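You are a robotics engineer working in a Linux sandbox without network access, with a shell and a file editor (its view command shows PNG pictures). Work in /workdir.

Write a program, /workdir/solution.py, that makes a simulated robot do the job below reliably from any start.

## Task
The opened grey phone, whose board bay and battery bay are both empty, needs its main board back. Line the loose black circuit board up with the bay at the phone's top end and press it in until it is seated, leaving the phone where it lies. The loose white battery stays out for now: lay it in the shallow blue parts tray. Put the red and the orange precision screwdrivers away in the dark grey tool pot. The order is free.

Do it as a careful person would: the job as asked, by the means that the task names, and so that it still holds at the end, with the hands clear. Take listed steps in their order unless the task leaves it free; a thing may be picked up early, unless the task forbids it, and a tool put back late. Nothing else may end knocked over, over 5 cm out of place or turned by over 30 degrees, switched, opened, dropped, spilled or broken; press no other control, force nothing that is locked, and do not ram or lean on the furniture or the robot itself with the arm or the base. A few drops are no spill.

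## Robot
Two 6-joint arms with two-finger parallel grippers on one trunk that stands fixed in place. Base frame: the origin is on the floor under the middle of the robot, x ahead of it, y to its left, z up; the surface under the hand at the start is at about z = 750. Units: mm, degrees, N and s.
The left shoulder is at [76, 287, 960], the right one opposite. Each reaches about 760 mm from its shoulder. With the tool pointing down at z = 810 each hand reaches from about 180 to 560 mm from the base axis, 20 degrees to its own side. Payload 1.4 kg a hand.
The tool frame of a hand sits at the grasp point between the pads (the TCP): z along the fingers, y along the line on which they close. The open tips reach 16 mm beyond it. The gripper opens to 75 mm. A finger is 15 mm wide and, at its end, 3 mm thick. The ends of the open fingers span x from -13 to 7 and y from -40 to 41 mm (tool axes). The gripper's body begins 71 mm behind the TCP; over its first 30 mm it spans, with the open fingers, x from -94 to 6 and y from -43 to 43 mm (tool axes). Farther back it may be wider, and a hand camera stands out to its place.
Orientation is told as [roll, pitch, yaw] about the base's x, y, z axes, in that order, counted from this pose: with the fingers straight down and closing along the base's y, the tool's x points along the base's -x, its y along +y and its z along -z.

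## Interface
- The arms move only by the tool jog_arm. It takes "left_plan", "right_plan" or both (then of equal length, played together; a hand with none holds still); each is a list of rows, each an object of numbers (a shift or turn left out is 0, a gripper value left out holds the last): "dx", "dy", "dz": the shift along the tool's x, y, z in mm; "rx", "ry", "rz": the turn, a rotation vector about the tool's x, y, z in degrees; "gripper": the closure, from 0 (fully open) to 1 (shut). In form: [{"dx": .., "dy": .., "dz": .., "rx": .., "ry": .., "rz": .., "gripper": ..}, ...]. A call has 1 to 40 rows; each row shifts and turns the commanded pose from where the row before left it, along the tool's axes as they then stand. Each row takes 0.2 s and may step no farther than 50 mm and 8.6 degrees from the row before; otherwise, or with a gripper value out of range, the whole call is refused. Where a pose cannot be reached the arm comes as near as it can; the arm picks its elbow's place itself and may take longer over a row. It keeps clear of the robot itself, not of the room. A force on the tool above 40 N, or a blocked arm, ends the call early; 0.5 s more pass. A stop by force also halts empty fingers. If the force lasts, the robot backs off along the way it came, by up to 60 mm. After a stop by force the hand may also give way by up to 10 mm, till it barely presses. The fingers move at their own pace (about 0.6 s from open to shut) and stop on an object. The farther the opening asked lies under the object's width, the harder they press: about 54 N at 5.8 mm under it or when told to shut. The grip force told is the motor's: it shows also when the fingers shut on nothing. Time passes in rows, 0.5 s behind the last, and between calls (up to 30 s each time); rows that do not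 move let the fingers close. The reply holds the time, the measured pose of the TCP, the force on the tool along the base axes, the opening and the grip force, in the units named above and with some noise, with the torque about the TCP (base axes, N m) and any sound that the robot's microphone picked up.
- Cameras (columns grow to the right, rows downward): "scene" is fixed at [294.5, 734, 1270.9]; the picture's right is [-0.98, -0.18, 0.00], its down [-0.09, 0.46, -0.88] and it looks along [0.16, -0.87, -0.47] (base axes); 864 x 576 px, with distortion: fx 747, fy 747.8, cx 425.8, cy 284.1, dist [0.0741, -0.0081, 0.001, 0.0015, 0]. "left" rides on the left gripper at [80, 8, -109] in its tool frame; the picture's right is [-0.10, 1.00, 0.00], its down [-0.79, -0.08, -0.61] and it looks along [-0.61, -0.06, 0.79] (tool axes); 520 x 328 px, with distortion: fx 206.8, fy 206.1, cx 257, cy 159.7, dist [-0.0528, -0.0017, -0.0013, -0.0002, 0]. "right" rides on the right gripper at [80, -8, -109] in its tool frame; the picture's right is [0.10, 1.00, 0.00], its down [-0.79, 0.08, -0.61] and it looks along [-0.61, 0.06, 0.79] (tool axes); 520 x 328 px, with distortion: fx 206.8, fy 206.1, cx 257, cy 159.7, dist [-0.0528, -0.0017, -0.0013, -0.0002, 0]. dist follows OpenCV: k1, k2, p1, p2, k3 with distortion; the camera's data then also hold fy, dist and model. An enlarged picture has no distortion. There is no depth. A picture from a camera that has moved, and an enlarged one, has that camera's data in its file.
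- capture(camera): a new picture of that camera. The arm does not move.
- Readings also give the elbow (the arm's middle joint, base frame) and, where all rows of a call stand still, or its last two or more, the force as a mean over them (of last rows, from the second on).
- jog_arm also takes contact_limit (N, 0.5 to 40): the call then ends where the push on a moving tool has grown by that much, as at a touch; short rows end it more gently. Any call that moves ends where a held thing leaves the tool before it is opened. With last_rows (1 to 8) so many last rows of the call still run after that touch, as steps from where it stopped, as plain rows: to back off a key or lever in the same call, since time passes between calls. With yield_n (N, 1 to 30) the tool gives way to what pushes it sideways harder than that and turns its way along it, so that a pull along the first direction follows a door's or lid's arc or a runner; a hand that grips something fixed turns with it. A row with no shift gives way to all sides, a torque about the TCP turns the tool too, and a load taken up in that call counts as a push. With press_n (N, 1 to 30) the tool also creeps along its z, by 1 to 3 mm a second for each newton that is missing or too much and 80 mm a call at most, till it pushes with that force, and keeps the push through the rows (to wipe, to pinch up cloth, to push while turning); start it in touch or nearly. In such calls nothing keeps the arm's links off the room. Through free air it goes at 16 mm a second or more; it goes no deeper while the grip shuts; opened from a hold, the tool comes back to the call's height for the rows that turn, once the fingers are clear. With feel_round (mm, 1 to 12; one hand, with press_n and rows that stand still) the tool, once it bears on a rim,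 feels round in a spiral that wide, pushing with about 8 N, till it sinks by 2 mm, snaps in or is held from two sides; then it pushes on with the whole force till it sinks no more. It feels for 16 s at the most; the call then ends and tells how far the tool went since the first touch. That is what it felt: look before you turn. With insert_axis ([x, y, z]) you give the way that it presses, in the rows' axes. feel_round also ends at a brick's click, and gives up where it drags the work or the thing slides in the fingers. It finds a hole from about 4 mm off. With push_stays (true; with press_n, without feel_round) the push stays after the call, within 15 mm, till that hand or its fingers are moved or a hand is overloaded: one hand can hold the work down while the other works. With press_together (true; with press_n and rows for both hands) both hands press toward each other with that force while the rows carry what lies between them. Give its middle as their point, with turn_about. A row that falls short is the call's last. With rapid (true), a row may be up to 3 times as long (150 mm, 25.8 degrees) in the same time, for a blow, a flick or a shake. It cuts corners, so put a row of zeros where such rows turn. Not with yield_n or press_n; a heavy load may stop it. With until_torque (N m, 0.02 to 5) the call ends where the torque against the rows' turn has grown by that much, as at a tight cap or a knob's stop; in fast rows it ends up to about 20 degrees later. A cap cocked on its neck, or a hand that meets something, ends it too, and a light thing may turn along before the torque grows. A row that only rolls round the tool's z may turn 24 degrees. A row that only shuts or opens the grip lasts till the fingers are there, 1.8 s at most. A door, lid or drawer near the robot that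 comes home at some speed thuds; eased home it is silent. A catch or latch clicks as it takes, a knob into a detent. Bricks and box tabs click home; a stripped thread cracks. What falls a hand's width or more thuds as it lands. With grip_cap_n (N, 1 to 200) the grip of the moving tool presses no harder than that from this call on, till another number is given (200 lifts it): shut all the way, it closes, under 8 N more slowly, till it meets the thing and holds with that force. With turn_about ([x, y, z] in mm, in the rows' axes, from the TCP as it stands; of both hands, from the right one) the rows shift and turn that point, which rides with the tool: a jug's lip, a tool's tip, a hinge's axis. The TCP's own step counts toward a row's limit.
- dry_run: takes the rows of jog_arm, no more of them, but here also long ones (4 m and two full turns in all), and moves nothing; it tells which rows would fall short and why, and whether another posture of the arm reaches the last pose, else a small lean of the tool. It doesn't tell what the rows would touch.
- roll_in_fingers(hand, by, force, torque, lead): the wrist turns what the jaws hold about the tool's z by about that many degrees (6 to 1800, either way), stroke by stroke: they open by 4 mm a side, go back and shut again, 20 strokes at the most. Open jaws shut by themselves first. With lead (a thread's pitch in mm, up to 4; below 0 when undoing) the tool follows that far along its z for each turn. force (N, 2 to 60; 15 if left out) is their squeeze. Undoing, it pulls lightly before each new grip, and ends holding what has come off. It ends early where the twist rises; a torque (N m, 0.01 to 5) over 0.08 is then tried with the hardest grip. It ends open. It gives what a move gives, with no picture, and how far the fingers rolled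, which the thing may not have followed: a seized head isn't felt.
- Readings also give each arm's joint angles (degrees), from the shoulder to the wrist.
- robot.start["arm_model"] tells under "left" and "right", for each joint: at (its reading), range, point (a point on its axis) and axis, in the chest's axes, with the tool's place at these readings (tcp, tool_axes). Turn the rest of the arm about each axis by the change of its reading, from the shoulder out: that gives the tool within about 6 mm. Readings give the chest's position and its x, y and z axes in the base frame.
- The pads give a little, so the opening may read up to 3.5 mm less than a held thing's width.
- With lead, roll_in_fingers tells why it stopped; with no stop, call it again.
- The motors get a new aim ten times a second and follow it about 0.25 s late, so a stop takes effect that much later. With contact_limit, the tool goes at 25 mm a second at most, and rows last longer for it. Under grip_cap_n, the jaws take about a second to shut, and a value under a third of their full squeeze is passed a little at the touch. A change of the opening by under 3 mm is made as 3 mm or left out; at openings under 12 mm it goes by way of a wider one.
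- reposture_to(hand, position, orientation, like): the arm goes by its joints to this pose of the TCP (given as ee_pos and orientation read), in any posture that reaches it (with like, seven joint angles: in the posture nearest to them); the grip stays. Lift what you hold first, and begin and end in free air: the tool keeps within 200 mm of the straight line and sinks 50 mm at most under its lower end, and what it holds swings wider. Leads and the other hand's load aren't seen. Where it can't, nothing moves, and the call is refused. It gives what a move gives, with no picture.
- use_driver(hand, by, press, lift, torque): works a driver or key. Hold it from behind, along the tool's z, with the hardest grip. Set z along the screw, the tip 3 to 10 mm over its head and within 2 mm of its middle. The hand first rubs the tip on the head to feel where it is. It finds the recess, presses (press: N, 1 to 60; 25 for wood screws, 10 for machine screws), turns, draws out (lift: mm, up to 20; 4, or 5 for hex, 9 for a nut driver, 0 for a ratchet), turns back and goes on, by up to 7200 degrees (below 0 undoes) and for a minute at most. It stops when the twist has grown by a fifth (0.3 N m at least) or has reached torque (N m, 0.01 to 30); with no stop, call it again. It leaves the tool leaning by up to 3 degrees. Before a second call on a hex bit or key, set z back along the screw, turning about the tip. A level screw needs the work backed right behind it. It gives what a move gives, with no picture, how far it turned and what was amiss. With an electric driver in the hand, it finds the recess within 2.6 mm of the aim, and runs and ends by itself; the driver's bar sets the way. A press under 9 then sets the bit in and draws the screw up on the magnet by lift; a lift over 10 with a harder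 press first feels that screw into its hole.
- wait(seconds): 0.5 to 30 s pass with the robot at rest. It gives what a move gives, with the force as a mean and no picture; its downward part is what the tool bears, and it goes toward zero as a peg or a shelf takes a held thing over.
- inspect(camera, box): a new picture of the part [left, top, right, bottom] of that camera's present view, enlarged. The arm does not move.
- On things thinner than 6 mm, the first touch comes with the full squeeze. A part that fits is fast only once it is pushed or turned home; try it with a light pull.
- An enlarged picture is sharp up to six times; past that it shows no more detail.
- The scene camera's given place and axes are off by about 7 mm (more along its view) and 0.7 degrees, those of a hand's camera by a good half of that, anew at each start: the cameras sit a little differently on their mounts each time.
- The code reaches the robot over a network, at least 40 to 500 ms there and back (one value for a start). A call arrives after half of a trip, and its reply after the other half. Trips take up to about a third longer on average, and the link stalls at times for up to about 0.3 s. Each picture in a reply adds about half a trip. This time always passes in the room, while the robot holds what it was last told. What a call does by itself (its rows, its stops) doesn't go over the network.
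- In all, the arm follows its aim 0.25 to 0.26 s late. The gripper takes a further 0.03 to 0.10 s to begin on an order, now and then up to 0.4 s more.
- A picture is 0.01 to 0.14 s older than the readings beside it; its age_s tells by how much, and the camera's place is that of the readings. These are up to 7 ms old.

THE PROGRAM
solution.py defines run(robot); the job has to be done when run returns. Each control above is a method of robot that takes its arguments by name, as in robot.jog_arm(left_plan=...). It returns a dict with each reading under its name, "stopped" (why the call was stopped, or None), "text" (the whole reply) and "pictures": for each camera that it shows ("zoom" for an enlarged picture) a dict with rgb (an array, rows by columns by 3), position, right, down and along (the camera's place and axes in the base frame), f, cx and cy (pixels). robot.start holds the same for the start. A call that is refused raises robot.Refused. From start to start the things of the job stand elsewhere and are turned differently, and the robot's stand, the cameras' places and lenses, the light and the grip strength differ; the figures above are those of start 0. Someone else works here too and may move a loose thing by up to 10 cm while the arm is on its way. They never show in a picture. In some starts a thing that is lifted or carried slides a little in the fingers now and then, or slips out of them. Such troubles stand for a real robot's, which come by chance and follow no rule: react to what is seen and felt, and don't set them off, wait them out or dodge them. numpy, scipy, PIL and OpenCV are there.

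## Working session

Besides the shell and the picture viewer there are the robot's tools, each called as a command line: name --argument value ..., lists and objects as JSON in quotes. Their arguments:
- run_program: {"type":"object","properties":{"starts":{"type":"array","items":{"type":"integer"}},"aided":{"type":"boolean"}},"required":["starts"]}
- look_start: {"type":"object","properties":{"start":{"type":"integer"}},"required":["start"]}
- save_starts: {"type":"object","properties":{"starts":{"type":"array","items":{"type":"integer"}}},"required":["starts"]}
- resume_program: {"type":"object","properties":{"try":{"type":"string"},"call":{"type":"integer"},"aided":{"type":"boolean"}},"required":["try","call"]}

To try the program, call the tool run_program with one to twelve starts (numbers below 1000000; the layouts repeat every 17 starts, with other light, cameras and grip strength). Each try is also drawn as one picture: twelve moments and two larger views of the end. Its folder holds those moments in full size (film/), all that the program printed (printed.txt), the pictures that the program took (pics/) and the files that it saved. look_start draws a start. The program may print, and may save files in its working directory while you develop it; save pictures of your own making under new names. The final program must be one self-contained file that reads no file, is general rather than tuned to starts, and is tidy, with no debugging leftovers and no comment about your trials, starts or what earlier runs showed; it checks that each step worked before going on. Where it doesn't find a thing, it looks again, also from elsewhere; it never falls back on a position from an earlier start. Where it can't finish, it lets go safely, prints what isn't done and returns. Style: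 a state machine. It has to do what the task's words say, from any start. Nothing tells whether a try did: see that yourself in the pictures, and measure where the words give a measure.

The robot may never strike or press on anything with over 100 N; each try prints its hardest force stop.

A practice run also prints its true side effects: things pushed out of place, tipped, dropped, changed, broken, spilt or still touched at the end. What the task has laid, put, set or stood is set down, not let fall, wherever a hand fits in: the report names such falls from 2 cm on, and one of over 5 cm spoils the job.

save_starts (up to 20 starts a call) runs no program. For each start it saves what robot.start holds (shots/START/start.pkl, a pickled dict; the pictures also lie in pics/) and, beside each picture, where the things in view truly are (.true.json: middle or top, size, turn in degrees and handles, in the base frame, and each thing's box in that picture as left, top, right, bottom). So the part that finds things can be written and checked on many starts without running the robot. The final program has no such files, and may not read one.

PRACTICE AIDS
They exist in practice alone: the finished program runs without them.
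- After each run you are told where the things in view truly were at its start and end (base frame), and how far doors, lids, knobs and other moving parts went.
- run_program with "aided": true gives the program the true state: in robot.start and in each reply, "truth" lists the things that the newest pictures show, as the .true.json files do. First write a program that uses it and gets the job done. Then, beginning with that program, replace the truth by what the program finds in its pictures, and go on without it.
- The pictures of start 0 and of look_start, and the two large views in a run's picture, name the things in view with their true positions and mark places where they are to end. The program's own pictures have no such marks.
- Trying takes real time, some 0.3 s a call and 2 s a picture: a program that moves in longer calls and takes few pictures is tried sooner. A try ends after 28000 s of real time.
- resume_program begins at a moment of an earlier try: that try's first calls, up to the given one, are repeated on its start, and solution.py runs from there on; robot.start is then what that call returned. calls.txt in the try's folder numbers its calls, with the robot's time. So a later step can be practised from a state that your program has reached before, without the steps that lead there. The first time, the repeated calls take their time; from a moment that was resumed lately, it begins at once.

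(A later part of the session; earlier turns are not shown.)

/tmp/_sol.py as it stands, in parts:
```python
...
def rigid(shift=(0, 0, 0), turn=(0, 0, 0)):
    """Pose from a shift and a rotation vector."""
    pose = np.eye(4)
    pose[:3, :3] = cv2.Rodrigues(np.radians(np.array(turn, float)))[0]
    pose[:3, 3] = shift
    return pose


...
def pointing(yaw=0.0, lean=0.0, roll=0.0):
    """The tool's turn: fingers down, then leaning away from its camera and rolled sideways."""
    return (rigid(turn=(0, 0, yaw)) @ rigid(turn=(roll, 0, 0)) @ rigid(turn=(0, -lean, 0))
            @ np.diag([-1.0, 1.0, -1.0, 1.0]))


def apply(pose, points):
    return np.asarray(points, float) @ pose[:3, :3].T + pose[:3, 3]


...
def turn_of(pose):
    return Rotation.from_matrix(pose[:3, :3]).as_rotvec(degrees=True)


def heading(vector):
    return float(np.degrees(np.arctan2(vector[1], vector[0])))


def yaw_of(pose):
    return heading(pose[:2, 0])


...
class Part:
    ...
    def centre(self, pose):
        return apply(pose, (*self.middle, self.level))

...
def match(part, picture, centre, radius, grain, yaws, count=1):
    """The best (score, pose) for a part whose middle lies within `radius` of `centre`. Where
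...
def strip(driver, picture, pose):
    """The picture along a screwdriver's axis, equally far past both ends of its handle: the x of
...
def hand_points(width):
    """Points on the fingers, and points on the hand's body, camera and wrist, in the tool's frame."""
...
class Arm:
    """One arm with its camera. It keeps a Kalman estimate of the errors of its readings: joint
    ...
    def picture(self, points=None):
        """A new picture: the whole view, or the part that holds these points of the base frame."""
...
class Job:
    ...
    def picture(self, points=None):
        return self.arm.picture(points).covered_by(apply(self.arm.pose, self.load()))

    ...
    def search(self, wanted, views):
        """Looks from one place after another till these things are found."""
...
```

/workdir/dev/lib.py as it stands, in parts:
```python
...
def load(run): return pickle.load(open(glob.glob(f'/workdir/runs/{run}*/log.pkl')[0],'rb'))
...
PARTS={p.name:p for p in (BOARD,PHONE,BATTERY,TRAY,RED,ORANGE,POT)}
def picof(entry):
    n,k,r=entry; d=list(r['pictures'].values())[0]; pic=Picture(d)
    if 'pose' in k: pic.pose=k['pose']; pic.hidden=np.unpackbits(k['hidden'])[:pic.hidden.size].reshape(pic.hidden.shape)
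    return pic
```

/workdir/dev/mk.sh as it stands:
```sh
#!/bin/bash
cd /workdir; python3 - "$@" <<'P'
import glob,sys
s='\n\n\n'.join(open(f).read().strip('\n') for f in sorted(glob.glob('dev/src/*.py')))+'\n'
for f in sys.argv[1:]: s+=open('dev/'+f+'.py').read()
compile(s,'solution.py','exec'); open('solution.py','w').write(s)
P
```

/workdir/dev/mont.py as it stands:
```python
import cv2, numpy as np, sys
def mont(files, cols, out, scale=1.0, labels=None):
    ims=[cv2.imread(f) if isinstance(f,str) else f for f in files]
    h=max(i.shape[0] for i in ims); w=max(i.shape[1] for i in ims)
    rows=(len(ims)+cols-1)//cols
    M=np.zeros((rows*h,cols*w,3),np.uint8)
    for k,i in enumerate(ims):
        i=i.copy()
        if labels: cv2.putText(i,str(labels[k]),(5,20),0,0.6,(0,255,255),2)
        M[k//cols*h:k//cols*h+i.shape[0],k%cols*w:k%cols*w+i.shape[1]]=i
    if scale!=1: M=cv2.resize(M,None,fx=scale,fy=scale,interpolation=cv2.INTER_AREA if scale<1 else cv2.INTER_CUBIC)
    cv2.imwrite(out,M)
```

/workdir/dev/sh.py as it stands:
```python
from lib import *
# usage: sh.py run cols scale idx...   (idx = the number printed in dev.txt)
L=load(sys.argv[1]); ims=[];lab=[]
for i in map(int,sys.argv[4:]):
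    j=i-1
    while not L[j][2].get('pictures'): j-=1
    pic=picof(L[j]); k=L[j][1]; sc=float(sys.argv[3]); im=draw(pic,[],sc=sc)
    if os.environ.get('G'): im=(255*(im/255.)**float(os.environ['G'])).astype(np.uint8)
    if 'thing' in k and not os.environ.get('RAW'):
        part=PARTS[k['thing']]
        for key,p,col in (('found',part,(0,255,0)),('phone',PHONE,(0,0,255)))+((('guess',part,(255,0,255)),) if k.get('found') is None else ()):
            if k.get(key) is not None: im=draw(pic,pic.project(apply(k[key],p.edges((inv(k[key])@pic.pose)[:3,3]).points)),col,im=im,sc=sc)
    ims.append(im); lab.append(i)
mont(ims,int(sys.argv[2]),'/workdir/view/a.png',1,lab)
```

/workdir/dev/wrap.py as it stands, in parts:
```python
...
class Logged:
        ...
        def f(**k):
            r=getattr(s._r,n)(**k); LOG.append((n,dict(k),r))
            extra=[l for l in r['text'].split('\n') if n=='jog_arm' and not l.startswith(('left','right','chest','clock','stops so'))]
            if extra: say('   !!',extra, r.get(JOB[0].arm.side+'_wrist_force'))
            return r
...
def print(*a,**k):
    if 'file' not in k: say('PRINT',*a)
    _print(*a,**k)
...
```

View /workdir/view/a.png

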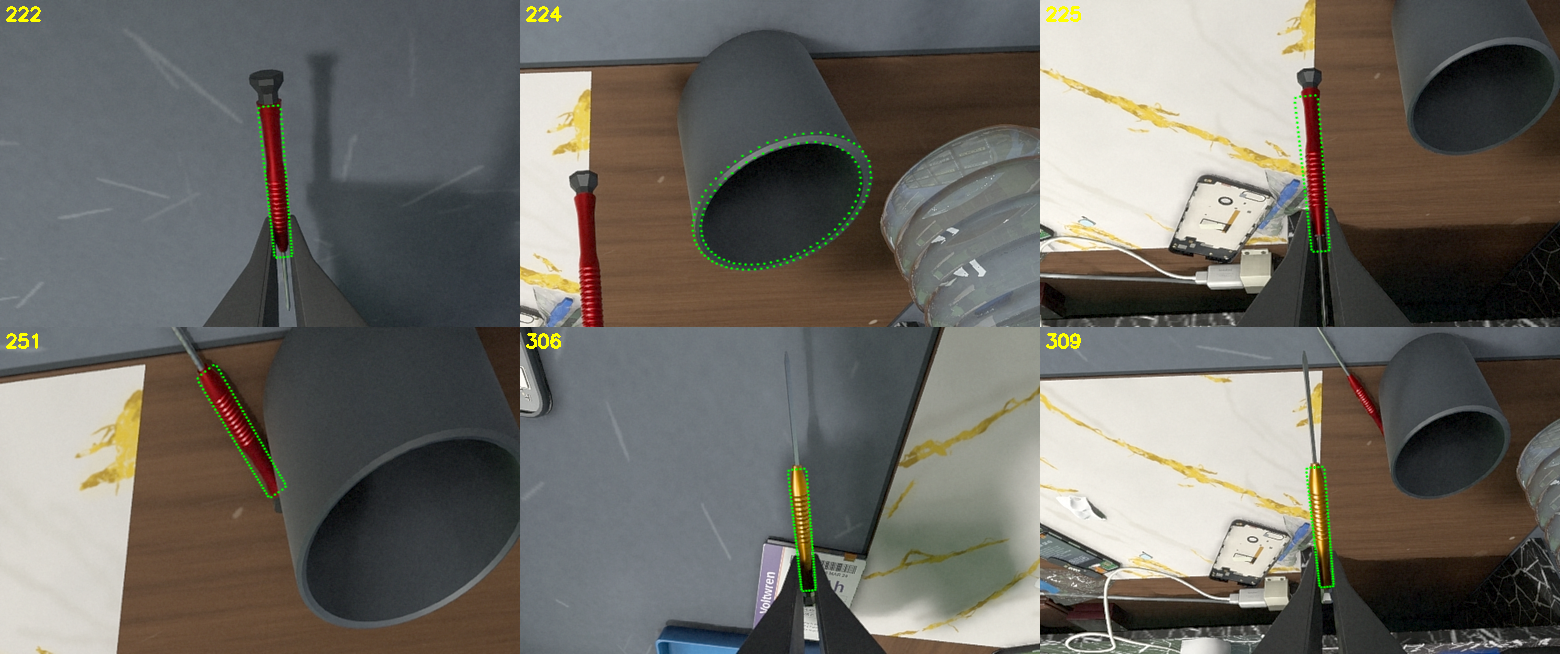

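```bash
cd /workdir; grep -v "wide\|bottle" runs/016_start21/dev.txt | cut -c1-185 | awk '/LOCATE main/{f=1} f' | grep -v "^.... *bay\|CHECK_BAY" | sed -n 1,130p
```

```text
 48 LOCATE main board
 48 APPROACH main board
 48   plan ('left', Grasp(cost=2.6, along=0, yaw=0, lean=26, roll=0, width=64.5, opening=75.0), 'None')
 51   sight l main board OK m 0.75 sup 0.86 sh 1.00 [613.1 161.0 750.0 | 0.0 0.0 0.4]err [-5.9  1. ] true [619, 160, 752] y-90 t0
 51 TAKE main board
 53   sight l main board OK m 0.71 sup 0.81 sh 1.00 [612.9 160.7 750.0 | 0.0 0.0 0.3]err [-6.1  0.7] true [619, 160, 752] y-90 t0
 59   touch [-0.9  1.1 -1.6] [8.0, -1.6, 3.8]
 62   hand True m 0.51 sup 0.84 sh 0.93 w 64.2 [1.6 0.3 0.3 | 0.1 -0.6 -0.2] err [-6.2  1.6] true [618, 160, 781] y-90 t1
 62 LINE_UP main board
 64   sight l phone OK m 0.34 sup 0.91 sh 0.56 [476.0 19.6 750.0 | 0.0 0.0 0.5]err [-6.4 -0.9] true [432, 20, 753] y-90 t0
 79   release [473.6 21.8 776.8 | -0.1 -25.3 0.9] 64.2
 83 PRESS main board
 87   touch [ 0.2 -1.8 -1.2] [-0.3, -0.2, 4.8]
 92    !! ['heard: snap'] [2.7, -3.0, 18.7]
 96 LOCATE red screwdriver
 96 APPROACH red screwdriver
 96   plan ('left', Grasp(cost=0.5, along=59, yaw=0, lean=0, roll=0, width=7.0, opening=26.0), 'None')
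 99   sight l red screwdriver OK m 0.89 None [438.4 257.0 750.0 | 0.0 0.0 4.5]err [-9.8  5. ] true [499, 256, 754] y-90 t88
 99 TAKE red screwdriver
102   sight l red screwdriver OK m 0.86 None [437.6 257.1 750.0 | 0.0 0.0 4.4]err [-10.5   5.1] true [499, 256, 754] y-90 t88
108   touch [ 0.2 -0.  -3.1] [3.7, -0.1, 4.1]
111   hand True m 0.86 None w 5.5 [3.5 0.4 0.0 | 0.0 0.0 -0.6] err [-6.9  3.4] true [502, 259, 785] y-90 t89
111 STAND_IN_POT red screwdriver
113   sight l tool pot OK m 0.64 sup 0.87 sh 1.00 [727.1 294.0 750.0 | 0.0 0.0 -0.1]err [-6.9  8. ] true [734, 286, 790] y53 t0
114   hand True m 0.64 sup 0.87 sh 1.00 w 5.5 [3.0 0.3 0.0 | -0.0 0.0 -0.2] err [-6.8  5.8] true [662, 324, 887] y-10 t132
117   release [730.2 290.1 834.8 | -0.1 -66.3 23.5] 5.5
120 CHECK_POT red screwdriver
124   sight l tool pot OK m 0.45 sup 0.84 sh 1.00 [726.9 292.3 750.0 | 0.0 0.0 1.5]err [-7.1  6.3] true [734, 286, 790] y53 t0
125   shows True
125 LOCATE orange screwdriver
125 APPROACH orange screwdriver
125   plan ('right', Grasp(cost=7.5, along=59, yaw=0, lean=30, roll=-20, width=7.0, opening=21.0), '[425.6 97.4 750.0 | 0.0 0.0 11.3]')
129   sight r orange screwdriver NO m 0.84 None [612.2 -21.  754.5]
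131   sight r orange screwdriver NO m 0.84 None [624.2 -23.  754.5]
132   sight r orange screwdriver NO m 0.64 None [740.2  39.  754.5]
133   sight r orange screwdriver NO m 0.83 None [684.2 -13.  754.5]
133 PRINT approach: the orange screwdriver is not where it was
133 RECOVER orange screwdriver
137 LOCATE orange screwdriver
141   sight l orange screwdriver NO m 0.32 None [359.1  22.  754.5]
142   sight l orange screwdriver NO m 0.39 None [685.1 262.  754.5]
143   sight l orange screwdriver NO m 0.20 None [407.1 242.  754.5]
147   sight r orange screwdriver NO m 0.36 None [391.6   2.9 754.5]
148   sight r orange screwdriver NO m 0.20 None [ 405.6 -245.1  754.5]
149   sight r orange screwdriver NO m 0.27 None [445.6 -31.1 754.5]
153   sight l orange screwdriver OK m 0.78 None [622.6 -69.4 750.0 | 0.0 0.0 100.3]err [-0.5  1.7] true [614, -21, 755] y-8 t85
153 APPROACH orange screwdriver
153   plan ('right', Grasp(cost=7.5, along=59, yaw=0, lean=30, roll=-20, width=7.0, opening=21.0), '[425.4 98.2 750.0 | 0.0 0.0 10.3]')
157   sight r orange screwdriver OK m 0.85 None [624.1 -74.8 750.0 | 0.0 0.0 91.5]err [ 8.8 -2.8] true [614, -21, 755] y-8 t85
157 TAKE orange screwdriver
160   sight r orange screwdriver NO m 0.78 None [622.8 -23.8 754.5]
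162   sight r orange screwdriver NO m 0.66 None [734.8  30.2 754.5]
163   sight r orange screwdriver NO m 0.79 None [624.8 -47.8 754.5]
164   sight r orange screwdriver OK m 0.72 None [624.3 -83.4 750.0 | 0.0 0.0 89.9]err [ 10.4 -11.4] true [614, -21, 755] y-8 t85
168   touch [-0.9 -1.   3. ] [8.0, 3.6, 4.6]
173   hand True m 0.72 None w 5.5 [10.5 -0.1 -0.0 | -0.0 -0.0 0.2] err [10.7 -1.1] true [611, -21, 784] y-5 t85
173 LAY_NEARER orange screwdriver
179   touch [-1.1  0.4  2.6] [-4.2, -4.4, 4.6]
180   release [480.8 109.2 771.7 | -0.0 -29.9 10.3] 5.5
184   sight r orange screwdriver OK m 0.91 None [439.6 98.0 750.0 | 0.0 0.0 11.7]err [16.5  3.3] true [473, 105, 754] y109 t88
184 APPROACH orange screwdriver
184   plan ('left', Grasp(cost=1.1400000000000001, along=59, yaw=0, lean=0, roll=-8, width=7.0, opening=24.0), 'None')
188   sight l orange screwdriver OK m 0.88 None [415.7 90.5 750.0 | 0.0 0.0 15.5]err [-8.1 -0.9] true [473, 105, 754] y109 t88
188 APPROACH orange screwdriver
188   plan ('left', Grasp(cost=0.5, along=59, yaw=0, lean=0, roll=0, width=7.0, opening=26.0), 'None')
191   sight l orange screwdriver OK m 0.87 None [415.1 91.3 750.0 | 0.0 0.0 15.3]err [-8.8 -0.2] true [473, 105, 754] y109 t88
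191 TAKE orange screwdriver
194   sight l orange screwdriver OK m 0.86 None [415.0 91.5 750.0 | 0.0 0.0 15.3]err [-8.8 -0. ] true [473, 105, 754] y109 t88
197   touch [-2.2  2.6 -1. ] [-1.3, 0.0, 5.6]
200   hand True m 0.86 None w 5.5 [4.5 0.2 0.0 | 0.0 0.0 -0.2] err [-5.6  2. ] true [473, 105, 781] y109 t88
200 STAND_IN_POT orange screwdriver
202   sight l tool pot OK m 0.50 sup 0.88 sh 1.00 [727.6 293.4 750.0 | 0.0 0.0 1.7]err [-6.4  7.4] true [734, 286, 790] y53 t0
203   hand True m 0.50 sup 0.88 sh 1.00 w 5.5 [4.5 0.2 0.0 | 0.0 0.0 -0.6] err [-5.3  5.7] true [668, 326, 886] y54 t133
206   release [725.5 296.8 831.8 | 0.5 -66.0 35.1] 5.5
209 CHECK_POT orange screwdriver
213   sight l tool pot OK m 0.40 sup 0.83 sh 1.00 [726.7 291.7 750.0 | 0.0 0.0 1.4]err [-7.3  5.7] true [734, 286, 790] y53 t0
214   shows True
214 LOCATE battery
214 APPROACH battery
214   plan None
214 FETCH battery
217   sight r battery OK m 0.43 sup 0.78 sh 0.86 [642.0 -103.4 750.0 | 0.0 0.0 0.1]err [13.  -4.4] true [629, -99, 752] y1 t0
221   touch [ 1.8 -0.4  0.9] [6.9, 1.5, 2.5]
237   sight r battery OK m 0.70 sup 0.81 sh 1.00 [580.7 -104.0 750.0 | 0.0 0.0 -0.3]err [12.7 -5. ] true [568, -99, 752] y1 t0
237 APPROACH battery
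237   plan None
237 FETCH battery
239   sight r battery OK m 0.73 sup 1.00 sh 1.00 [580.4 -106.1 750.0 | 0.0 0.0 -0.3]err [12.4 -7.1] true [568, -99, 752] y1 t0
245   touch [ 1.3 -0.   0.5] [5.1, 2.3, 6.3]
262   sight r battery OK m 0.77 sup 1.00 sh 1.00 [520.2 -129.0 750.0 | 0.0 0.0 -0.2]err [12.2 -5. ] true [508, -124, 752] y1 t0
262 APPROACH battery
262   plan ('right', Grasp(cost=0.7, along=0, yaw=90, lean=7, roll=0, width=61.5, opening=75.0), 'None')
265   sight r battery OK m 0.75 sup 0.94 sh 1.00 [517.7 -130.2 750.0 | 0.0 0.0 -0.3]err [ 9.7 -6.2] true [508, -124, 752] y1 t0
265 TAKE battery
267   sight r battery OK m 0.68 sup 0.79 sh 1.00 [517.4 -130.0 750.0 | 0.0 0.0 -0.3]err [ 9.4 -6. ] true [508, -124, 752] y1 t0
272   touch [-0.1  0.6  2. ] [7.9, 2.3, 7.2]
275   hand True m 0.55 sup 0.85 sh 0.81 w 61.1 [-0.5 0.0 -1.7 | -0.4 -0.1 -0.1] err [ 9.5 -6.3] true [507, -124, 783] y1 t1
275 LAY_IN_TRAY battery
276    !! ['stopped in row 9 (right hand): the held thing left the tool; the commanded pose is now the measured one'] [5.2, 0.6, 0.0]
276 PRINT lay_in_tray: stopped in row 9 (right hand): the held thing left the tool; the commanded pose is now the measured one
276 RECOVER battery
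277   release [539.4 -242.2 804.9 | 0.5 -6.9 40.8] 9.6
282   sight r battery NO m 0.19 sup 0.00 sh 0.42 [ 517.4 -130.   754. ]
282 LOCATE battery
286   sight l battery NO m 0.35 sup 0.17 sh 0.70 [681.5  -4.4 754. ]
287   sight l battery NO m 0.33 sup 0.29 sh 1.00 [ 174.  -124.4  754. ]
288   sight l battery NO m 0.31 sup 0.34 sh 0.43 [184.  -71.9 754. ]
292   sight r battery OK m 0.46 sup 0.90 sh 0.72 [531.9 -243.3 752.2 | -0.2 0.1 -46.0]err [  8.9 -13.3] true [523, -230, 756] y-45 t0
292 APPROACH battery
292   plan ('right', Grasp(cost=0.7, along=0, yaw=90, lean=7, roll=0, width=61.5, opening=75.0), 'None')
295   sight r battery OK m 0.54 sup 0.67 sh 1.00 [532.6 -239.0 752.7 | -0.5 -1.4 -47.2]err [ 9.5 -8.9] true [523, -230, 756] y-45 t0
295 TAKE battery
297   sight r battery OK m 0.52 sup 0.61 sh 1.00 [532.1 -236.5 752.5 | -0.3 -0.9 -46.5]err [ 9.1 -6.5] true [523, -230, 756] y-45 t0
303   touch [ 0.4  0.1 13.7] [6.5, 0.4, 7.9]
304 PRINT take: the battery is not in the fingers
304 RECOVER battery
305   release [525.9 -228.2 782.1 | 0.9 -7.1 43.3] 0.0
310   sight r battery OK m 0.54 sup 0.69 sh 0.96 [545.8 -251.7 752.5 | 0.5 -0.3 -47.0]err [ 8.7 -7.7] true [537, -244, 756] y-46 t0
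310 LOCATE battery
310 APPROACH battery
310   plan ('right', Grasp(cost=0.7, along=0, yaw=90, lean=7, roll=0, width=61.5, opening=75.0), 'None')
313   sight r battery OK m 0.54 sup 0.65 sh 1.00 [546.1 -252.6 751.9 | 0.1 -1.3 -47.7]err [ 9.  -8.6] true [537, -244, 756] y-46 t0
313 TAKE battery
315   sight r battery OK m 0.49 sup 0.74 sh 0.98 [545.9 -250.3 753.0 | -0.7 -2.0 -47.8]err [ 8.8 -6.2] true [537, -244, 756] y-46 t0
321   touch [ 0.2 -0.6 -0. ] [-10.4, -0.4, 5.0]
324   hand True m 0.49 sup 0.80 sh 0.93 w 64.2 [1.2 -1.0 -1.2 | 0.1 1.3 -0.3] err [ 9.4 -7. ] true [537, -246, 784] y-47 t1
324 LAY_IN_TRAY battery
326   sight r tray OK m 0.53 sup 0.83 sh 0.51 [558.2 -259.6 750.0 | 0.0 0.0 130.4]err [ 16.2 -13.6] true [542, -246, 798] y-138 t1
327   hand True m 0.49 sup 0.77 sh 0.93 w 64.2 [1.2 -1.0 -1.2 | 0.1 1.2 -0.3] err [ 9.5 -5.2] true [531, -238, 797] y-48 t1
331   touch [-1.1 -0.3  0.2] [9.1, 0.7, 4.2]
```

```bash
cd /workdir; grep -n "orange" runs/016_start19/dev.txt | grep -v "wide\|LOCATE\|APPROACH\|RECOVER" | cut -d: -f2- | cut -c1-150 | head -24; grep "plan" runs/016_start19/dev.txt | cut -c1-170 | head -12; G=0.7 python3 dev/sh.py 016_start21 3 1 129 131 157 160 163 164
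```

```text
 13   sight l orange screwdriver NO m 0.22 None [553.3 435.3 754.5]
 14   sight l orange screwdriver NO m 0.56 None [573.3 269.3 754.5]
 15   sight l orange screwdriver NO m 0.19 None [445.3  47.3 754.5]
 22   sight r orange screwdriver OK m 0.85 None [494.2 -100.7 750.0 | 0.0 0.0 98.1]err [-27.  -29.3] true [514, -21, 755] y-8 t85
114   sight r orange screwdriver NO m 0.82 None [487.  -50.3 754.5]
116   sight r orange screwdriver NO m 0.81 None [511.  -38.3 754.5]
117   sight r orange screwdriver NO m 0.63 None [615.   11.7 754.5]
118   sight r orange screwdriver NO m 0.51 None [601.  -74.3 754.5]
118 PRINT approach: the orange screwdriver is not where it was
126   sight l orange screwdriver NO m 0.39 None [587.5 206.  754.5]
127   sight l orange screwdriver NO m 0.28 None [ 579.5 -218.   754.5]
128   sight l orange screwdriver NO m 0.22 None [553.5 432.  754.5]
132   sight r orange screwdriver OK m 0.86 None [494.7 -101.5 750.0 | 0.0 0.0 98.0]err [-26.4 -30. ] true [514, -21, 755] y-8 t85
135   sight r orange screwdriver NO m 0.81 None [487.6 -51.  754.5]
137   sight r orange screwdriver NO m 0.81 None [511.6 -39.  754.5]
138   sight r orange screwdriver NO m 0.63 None [615.6  11.  754.5]
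139   sight r orange screwdriver NO m 0.51 None [603.6 -73.  754.5]
139 PRINT approach: the orange screwdriver is not where it was
147   sight l orange screwdriver NO m 0.37 None [578.6 206.8 754.5]
148   sight l orange screwdriver NO m 0.27 None [ 570.6 -217.2  754.5]
149   sight l orange screwdriver NO m 0.22 None [552.6 430.8 754.5]
153   sight r orange screwdriver OK m 0.86 None [495.6 -101.7 750.0 | 0.0 0.0 98.1]err [-25.6 -30.2] true [514, -21, 755] y-8 t85
156   sight r orange screwdriver NO m 0.81 None [488.4 -51.2 754.5]
158   sight r orange screwdriver NO m 0.81 None [510.4 -37.2 754.5]
 25   plan ('left', Grasp(cost=2.0, along=0, yaw=270, lean=0, roll=0, width=44, opening=58), 'None')
 84   plan ('left', Grasp(cost=0.5, along=59, yaw=0, lean=0, roll=0, width=7.0, opening=26.0), 'None')
110   plan ('right', Grasp(cost=1.9, along=59, yaw=0, lean=14, roll=0, width=7.0, opening=26.0), '[461.7 -28.5 750.0 | 0.0 0.0 98.1]')
132   plan ('right', Grasp(cost=1.9, along=59, yaw=0, lean=14, roll=0, width=7.0, opening=26.0), '[461.6 -28.5 750.0 | 0.0 0.0 98.0]')
153   plan ('right', Grasp(cost=1.9, along=59, yaw=0, lean=14, roll=0, width=7.0, opening=26.0), '[461.8 -28.5 750.0 | 0.0 0.0 98.1]')
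164   plan None
179   plan None
182   plan None
196   plan ('right', Grasp(cost=1.9, along=59, yaw=0, lean=14, roll=0, width=7.0, opening=26.0), '[461.7 -28.5 750.0 | 0.0 0.0 98.0]')
217   plan ('right', Grasp(cost=1.9, along=59, yaw=0, lean=14, roll=0, width=7.0, opening=26.0), '[461.8 -28.5 750.0 | 0.0 0.0 98.2]')
238   plan ('right', Grasp(cost=1.9, along=59, yaw=0, lean=14, roll=0, width=7.0, opening=26.0), '[461.8 -28.5 750.0 | 0.0 0.0 98.2]')
249   plan None
```

View /workdir/view/a.png

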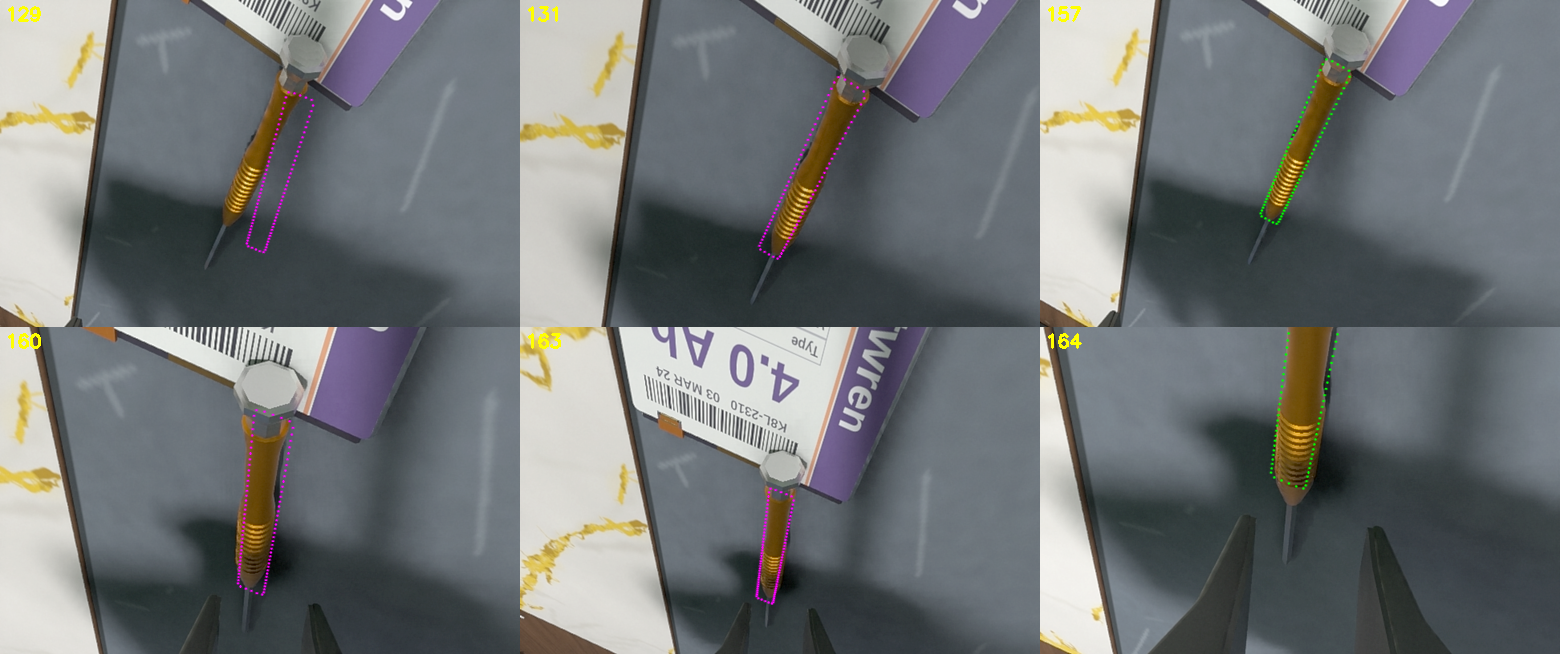

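```bash
cd /workdir/dev; cat > d2.py <<'P'
from lib import *
def vtrace(driver, picture, pose):
    start, end = driver.HANDLE[[0, -1], 0]
    for _ in range(3):
        x, y, handle, shown = strip(driver, picture, pose)
        widths = handle.sum(1) / 2
        rows = np.flatnonzero(widths >= 2)
        whole = rows[shown[rows][:, np.abs(y) < 5].all(1)]
        if len(whole) < 36: print('  few',len(whole)); return
        middles = handle[whole] @ y / (2 * widths[whole])
        slope, offset = np.polyfit(x[whole], middles, 1)
        shifts = [x[row] - place for row, way, place in ((rows[0], -4, start), (rows[-1], 4, end))
                  if 0 <= row + way < len(x) and shown[row + way, np.abs(y) < 3].all()]
        if not shifts: print('  no ends'); return
        pose = pose @ rigid((0, offset, 0), (0, 0, heading((1, slope)))) @ rigid((np.mean(shifts), 0, 0))
    eye=(inv(pose)@picture.pose)[:3,3]
    print('  std %.2f'%np.std(middles - slope * x[whole] - offset),'shifts',np.array(shifts),'w',np.median(widths[whole]),'eye',eye,'yaw %.0f'%yaw_of(pose))
for a in sys.argv[1:]:
    run,ids=a.split(':'); L=load(run)
    for i in map(int,ids.split(',')):
        k=L[i-1][1]; pic=picof(L[i-1]); part=PARTS[k['thing']]; print(run,i,part.name)
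        if 'guess' in k:
            s,pose=match(part,pic,part.centre(k['guess'])[:2],25,0.6*part.grain,part.YAWS)[0]
        else: pose=k['found']
        vtrace(part,pic,pose)
P
python3 d2.py 016_start19:22,114,116 016_start21:129,131,157,160,163 016_start20:13,262,264,268,225,309; cd ..; G=0.7 python3 dev/sh.py 016_start19 3 1 22 114 116
```

```text
016_start19 22 orange screwdriver
  std 0.08 shifts [ 4.  -3.5] w 6.5 eye [  89.66 -296.87  356.54] yaw -82
016_start19 114 orange screwdriver
  std 0.09 shifts [ 5.5 -5.5] w 5.5 eye [-54.98   6.73 145.29] yaw 93
016_start19 116 orange screwdriver
  std 0.11 shifts [ 5. -5.] w 5.5 eye [-55.1    6.71 145.29] yaw 93
016_start21 129 orange screwdriver
  std 0.05 shifts [ 4.5 -5. ] w 5.5 eye [-64.49   5.09 113.6 ] yaw 92
016_start21 131 orange screwdriver
  std 0.06 shifts [ 4.5 -4.5] w 5.5 eye [-64.78   5.16 113.6 ] yaw 92
016_start21 157 orange screwdriver
  std 0.08 shifts [ 4. -4.] w 5.5 eye [-62.18   5.66 114.22] yaw 92
016_start21 160 orange screwdriver
  std 0.56 shifts [ 8.5 -7. ] w 5.5 eye [-65.07  19.72  79.31] yaw 90
016_start21 163 orange screwdriver
  std 0.47 shifts [ 7.5 -8. ] w 5.0 eye [141.46 -19.64  79.31] yaw -90
016_start20 13 orange screwdriver
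  std 0.40 shifts [0.] w 6.5 eye [-133.24 -194.58  359.51] yaw -83
016_start20 262 orange screwdriver
  std 0.70 shifts [ 4.5 -4.5] w 4.0 eye [127.45  13.26 138.65] yaw -91
016_start20 264 orange screwdriver
  std 0.05 shifts [ 3.5 -3.5] w 5.5 eye [-52.55 -11.16 138.65] yaw 91
016_start20 268 orange screwdriver
  std 0.10 shifts [-1.   0.5] w 6.5 eye [109.36 -15.56 167.  ] yaw 94
016_start20 225 red screwdriver
  std 0.07 shifts [0.] w 4.5 eye [-24.     3.4  124.81] yaw 2
016_start20 309 orange screwdriver
  std 1.27 shifts [0.] w 6.5 eye [102.99  -5.86 124.83] yaw -176
```

View /workdir/view/a.png

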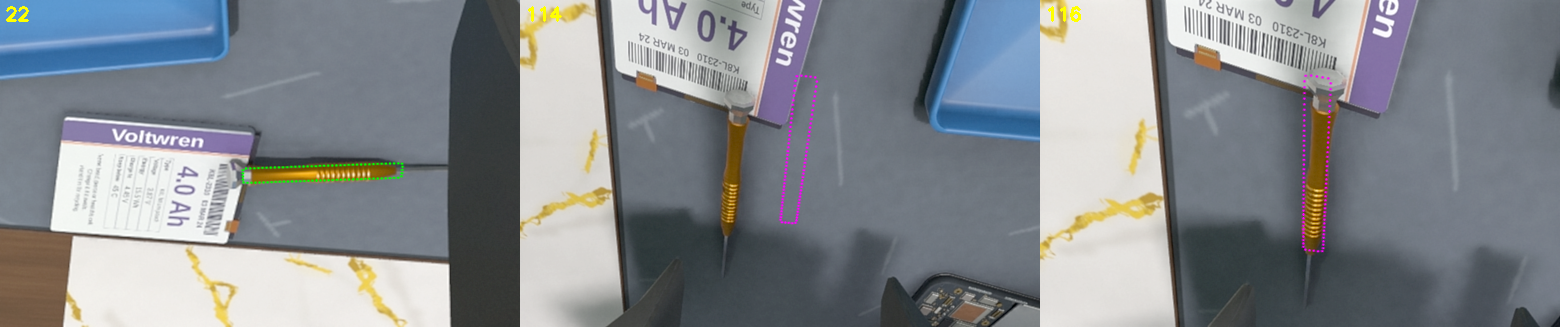

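```bash
cd /workdir/dev; python3 - <<'P'
from lib import *
for run in ('016_start18','016_start19','016_start20','016_start21'):
    L=load(run); seen=set()
    for i,(n,k,r) in enumerate(L):
        for t in r.get('truth',[]):
            if ('tray' in t['name'] or 'pot' in t['name']) and t['name'] not in seen:
                seen.add(t['name']); print(run,{a:b for a,b in t.items() if a not in('box',)})
P
cd ..; G=0.8 python3 dev/sh.py 016_start21 3 1 292 297 310
cat > /workdir/dev/dry.py <<'P'

def run(robot):
    import re
    arm=Arm(robot,'left'); f=open('dry.txt','w')
    def row(a,b):
        s=inv(a)@b; return dict(zip(("dx","dy","dz","rx","ry","rz"),map(float,np.r_[s[:3,3],turn_of(s)])))
    first=True
    for z in (730,775,900):
      for y in (-30,70,170,280):
        for yaw,lean in ((0,-7),(0,0),(0,7),(0,20),(-45,0),(-45,14),(45,0),(-90,0)):
            a=rigid((380,y,z))@pointing(yaw,lean)
            ps=[arm.told,a]+[rigid((x,y,z))@pointing(yaw,lean) for x in range(330,100,-10)]
            r=robot.dry_run(left_plan=[row(p,q) for p,q in zip(ps,ps[1:])])
            if first: print(r['text'],file=f); first=False
            print('##',z,y,yaw,lean,[l[:260] for l in r['text'].split('\n') if 'row' in l][:1],file=f)
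P
dev/mk.sh dry
```

```text
016_start18 {'name': 'grey tool pot', 'centre': [625.0, 311.0, 790.0], 'size': [70.0, 68.0, 80.0], 'yaw': -116.0, 'tilt': 0, 'foot_top_z': [750.0, 830.0]}
016_start18 {'name': 'blue parts tray', 'top': [396.0, -222.0, 752.0], 'size': [108.0, 83.0], 'yaw': 72.0}
016_start18 {'name': 'sim card tray', 'centre': [756.0, 95.0, 752.0], 'size': [18.0, 30.0, 2.0], 'yaw': -30.0, 'tilt': 0, 'foot_top_z': [751.0, 754.0]}
016_start19 {'name': 'grey tool pot', 'centre': [604.0, 237.0, 790.0], 'size': [70.0, 68.0, 80.0], 'yaw': 45.0, 'tilt': 0, 'foot_top_z': [750.0, 830.0]}
016_start19 {'name': 'blue parts tray', 'top': [423.0, -151.0, 752.0], 'size': [108.0, 83.0], 'yaw': 99.0}
016_start19 {'name': 'sim card tray', 'centre': [806.0, 95.0, 752.0], 'size': [18.0, 30.0, 2.0], 'yaw': -30.0, 'tilt': 0, 'foot_top_z': [751.0, 754.0]}
016_start20 {'name': 'grey tool pot', 'centre': [485.0, 334.0, 790.0], 'size': [70.0, 68.0, 80.0], 'yaw': 55.0, 'tilt': 0, 'foot_top_z': [750.0, 830.0]}
016_start20 {'name': 'blue parts tray', 'top': [399.0, -137.0, 752.0], 'size': [108.0, 83.0], 'yaw': -4.0}
016_start20 {'name': 'sim card tray', 'centre': [706.0, 145.0, 752.0], 'size': [18.0, 30.0, 2.0], 'yaw': -30.0, 'tilt': 0, 'foot_top_z': [751.0, 754.0]}
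016_start21 {'name': 'grey tool pot', 'centre': [734.0, 286.0, 790.0], 'size': [70.0, 68.0, 80.0], 'yaw': 53.0, 'tilt': 0, 'foot_top_z': [750.0, 830.0]}
016_start21 {'name': 'blue parts tray', 'top': [533.0, -227.0, 752.0], 'size': [108.0, 83.0], 'yaw': -140.0}
016_start21 {'name': 'sim card tray', 'centre': [906.0, 95.0, 752.0], 'size': [18.0, 30.0, 2.0], 'yaw': -30.0, 'tilt': 0, 'foot_top_z': [751.0, 754.0]}
```

View /workdir/view/a.png

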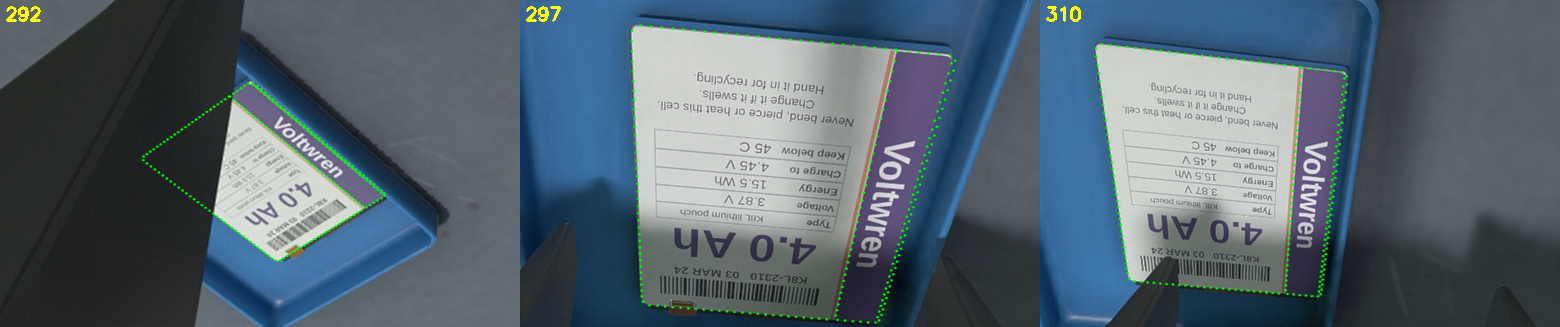

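run_program --starts '[20]' --aided true

```text
start 20: the program ran to its end; ended at 5 s after 96 calls; force stops 0; side effects: none; picture: runs/017_start20/film.png
truly, at the start (base frame, mm): red precision screwdriver middle [299.0, 306.0, 754.0], turned -90.0 degrees; grey tool pot middle [485.0, 334.0, 790.0], turned 55.0 degrees; orange precision screwdriver middle [414.0, 30.0, 755.0], turned -8.0 degrees; white phone battery middle [430.0, -49.0, 752.0], turned 0.0 degrees; blue parts tray top [399.0, -137.0, 752.0], turned -4.0 degrees; opened grey phone middle [232.0, 70.0, 753.0], turned -90.0 degrees; black head mount plate middle [524.0, -294.0, 758.0], turned -86.0 degrees; short side strap middle [522.0, -259.0, 757.0]; blue parts tray middle [399.0, -137.0, 758.0], turned 0.0 degrees; black head strap middle [568.0, -296.0, 759.0]; light blue taped cable middle [536.0, -453.0, 713.0]; black main board middle [419.0, 210.0, 752.0], turned -90.0 degrees; purple back cover middle [665.0, -214.0, 758.0], turned 89.0 degrees; dark blue phone middle [664.0, -205.0, 754.0], turned 90.0 degrees; green main board middle [616.0, -100.0, 755.0], turned 112.0 degrees; blue bottle cap middle [538.0, 479.0, 1061.0], turned -50.0 degrees
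truly, at the end (base frame, mm): red precision screwdriver middle [299.0, 306.0, 754.0], turned -90.0 degrees; grey tool pot middle [485.0, 334.0, 790.0], turned 55.0 degrees; orange precision screwdriver middle [414.0, 30.0, 755.0], turned -8.0 degrees; white phone battery middle [430.0, -49.0, 752.0], turned 0.0 degrees; blue parts tray top [399.0, -137.0, 752.0], turned -4.0 degrees; opened grey phone middle [232.0, 70.0, 753.0], turned -90.0 degrees; black head mount plate middle [524.0, -294.0, 758.0], turned -86.0 degrees; short side strap middle [522.0, -259.0, 757.0]; blue parts tray middle [399.0, -137.0, 758.0], turned 0.0 degrees; black head strap middle [568.0, -296.0, 759.0]; light blue taped cable middle [536.0, -453.0, 713.0]; black main board middle [419.0, 210.0, 752.0], turned -90.0 degrees; purple back cover middle [665.0, -214.0, 758.0], turned 89.0 degrees; dark blue phone middle [664.0, -205.0, 754.0], turned 90.0 degrees; green main board middle [616.0, -100.0, 755.0], turned 112.0 degrees; blue bottle cap middle [538.0, 479.0, 1061.0], turned -50.0 degrees
```

```bash
cd /workdir; grep -v "^##" runs/017_start20/dry.txt | cut -c1-700 | head; grep "^##" runs/017_start20/dry.txt | cut -c1-200 | head -5
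```

```text
left hand would fall short: row 11, 12, 13, 14, 15, 16, 17, 18, 19, 20, 21, 22, 23, 24 (row 11: the arm would meet the robot's body; short by 5.0 mm and 0.0 degrees; no clear posture reaches the last pose from here)
## 730 -30 0 -7 ["left hand would fall short: row 11, 12, 13, 14, 15, 16, 17, 18, 19, 20, 21, 22, 23, 24 (row 11: the arm would meet the robot's body; short by 5.0 mm and 0.0 degrees; no clear posture
## 730 -30 0 0 ["left hand would fall short: row 9, 10, 11, 12, 13, 14, 15, 16, 17, 18, 19, 20, 21, 22, 23, 24 (row 9: the arm would meet the robot's body; short by 6.0 mm and 0.0 degrees; no clear po
## 730 -30 0 7 ["left hand would fall short: row 8, 9, 10, 11, 12, 13, 14, 15, 16, 17, 18, 19, 20, 21, 22, 23, 24 (row 8: the arm would meet the robot's body; short by 11.0 mm and 0.0 degrees; no clea
## 730 -30 0 20 ["left hand would fall short: row 6, 7, 8, 9, 10, 11, 12, 13, 14, 15, 16, 17, 18, 19, 20, 21, 22, 23, 24 (row 6: the arm would meet the robot's body; short by 13.0 mm and 0.0 degrees; 
## 730 -30 -45 0 ["left hand would fall short: row 12, 13, 14, 15, 16, 17, 18, 19, 20, 21, 22, 23, 24 (row 12: the arm would meet the robot's body; short by 6.0 mm and 0.0 degrees; no clear posture re
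```

```bash
cd /workdir/dev; python3 - <<'P'
from lib import *
import re
rows={}
for l in open('/workdir/runs/017_start20/dry.txt'):
    if not l.startswith('##'): continue
    z,y,yaw,lean=map(int,l.split()[1:5])
    m=re.search(r'\(row (\d+): (.*?); short by ([\d.]+)',l)
    if not m: s='  ---  '
    else:
        r=int(m[1]); x=330-10*(r-2)+float(m[3])
        T=rigid((x,y,z))@pointing(yaw,lean); b=apply(T,hand_points(0)[1]); c=apply(T,(86,0,-120))
        s='%3d/%3d%s'%(x,b[:,0].min(),' ' if 'body' in m[2] else '?') if r>1 else '  unr.  '
    rows.setdefault((z,y),[]).append(s)
print('cols',((0,-7),(0,0),(0,7),(0,20),(-45,0),(-45,14),(45,0),(-90,0)))
for k,v in rows.items(): print(k,' '.join(v))
P
```

```text
cols ((0, -7), (0, 0), (0, 7), (0, 20), (-45, 0), (-45, 14), (45, 0), (-90, 0))
(730, -30) 245/146  266/152  281/153  303/153  236/148  255/148  249/161  227/149 
(730, 70) 245/146  266/152  280/152  302/152  236/148  255/148  249/161  227/149 
(730, 170) 245/146  266/152  282/154  302/152  236/148  255/148  249/161  227/149 
(730, 280) 245/146  267/153  282/154  302/152  236/148  255/148  249/161  227/149 
(775, -30) 169/ 70  172/ 58  180/ 52  303/153  214/126  244/137  212/124  227/149 
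(775, 70) 168/ 69  172/ 58  180/ 52  302/152  214/126  244/137  212/124  227/149 
(775, 170) 168/ 69  171/ 57  180/ 52  303/153  213/125  245/138  212/124  227/149 
(775, 280) 179/ 80  202/ 88  218/ 90  303/153  213/125  245/138  212/124  227/149 
(900, -30)   unr.     ---     ---   117/-32    ---     ---   120/ 32?   ---  
(900, 70)   ---     ---     ---     ---     ---     ---     ---     ---  
(900, 170)   ---     ---     ---     ---     ---   194/ 87  119/ 31    ---  
(900, 280) 188/ 89  208/ 94  226/ 98  257/107  152/ 64  166/ 59  174/ 86  189/111 
```

```bash
cd /workdir/dev; cat > d3.py <<'P'
from lib import *
def feats(driver, picture, pose):
    start, end = driver.HANDLE[[0, -1], 0]
    for _ in range(3):
        x, y, handle, shown = strip(driver, picture, pose)
        widths = handle.sum(1) / 2
        rows = np.flatnonzero(widths >= 2)
        whole = rows[shown[rows][:, np.abs(y) < 5].all(1)]
        if len(whole) < 36: return
        middles = handle[whole] @ y / (2 * widths[whole])
        slope, offset = np.polyfit(x[whole], middles, 1)
        shifts = [x[row] - place for row, way, place in ((rows[0], -4, start), (rows[-1], 4, end))
                  if 0 <= row + way < len(x) and shown[row + way, np.abs(y) < 3].all()]
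        if not shifts: return
        pose = pose @ rigid((0, offset, 0), (0, 0, heading((1, slope)))) @ rigid((np.mean(shifts), 0, 0))
    return pose,np.std(middles - slope * x[whole] - offset),shifts[-1]-shifts[0],np.median(widths[whole]),np.std(widths[whole]),len(whole)/2,len(shifts)
out=[]
for run in sys.argv[1:]:
    L=load(run); T={}
    for i,(n,k,r) in enumerate(L):
        for t in r.get('truth',[]):
            if 'centre' in t: T[t['name']]=t
        if k.get('thing','').endswith('driver') and 'guess' in k:
            pic=picof(L[i]); part=PARTS[k['thing']]; t=T.get(part.name.replace(' ',' precision '))
            m=match(part,pic,part.centre(k['guess'])[:2],25,0.6*part.grain,part.YAWS)
            if not m or m[0][0]<0.15 or t is None: continue
            s,pose=m[0]; f=feats(part,pic,pose); d=norm(part.centre(pose)[:2]-t['centre'][:2])
            out.append((d<50,run,i+1,part.name[:3],s,f and np.array(f[1:])))
tr=[o for o in out if o[0]]; F=np.array([[o[4],*o[5]] for o in tr if o[5] is not None])
print('true',len(tr),'none',[(o[1],o[2]) for o in tr if o[5] is None]); print('score std dlen w wstd len ends'); print(np.percentile(F,[0,5,50,95,100],axis=0))
fa=[o for o in out if not o[0]]; print('false',len(fa))
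for o in fa:
    if o[5] is not None and o[5][0]<1.0: print(*o[1:4],'%.2f'%o[4],o[5])
P
time python3 d3.py 015_start17 016_start18 016_start19 016_start20 016_start21
```

```text
true 82 none [('016_start19', 286)]
score std dlen w wstd len ends
[[  0.75   0.02 -15.5    4.     0.49  32.5    1.  ]
 [  0.78   0.04 -11.     5.5    0.7   44.     1.  ]
 [  0.87   0.1   -3.5    5.5    0.91  55.     2.  ]
 [  0.92   0.56   5.     7.5    1.52  64.5    2.  ]
 [  0.92   0.72   7.     8.     1.64  66.5    2.  ]]
false 72
016_start19 22 ora 0.85 [ 0.08 -7.5   6.5   1.1  52.    2.  ]
016_start19 132 ora 0.86 [ 0.1  -8.    6.5   1.06 51.5   2.  ]
016_start19 153 ora 0.86 [ 0.12 -7.5   6.5   1.02 52.    2.  ]
016_start19 196 ora 0.86 [ 0.09 -8.    6.5   1.02 51.5   2.  ]
016_start19 217 ora 0.86 [ 0.1  -8.    6.5   1.05 51.5   2.  ]
016_start19 238 ora 0.86 [ 0.1  -8.    6.5   1.09 51.5   2.  ]
real	0m9.118s
user	0m8.878s
sys	0m0.380s
```

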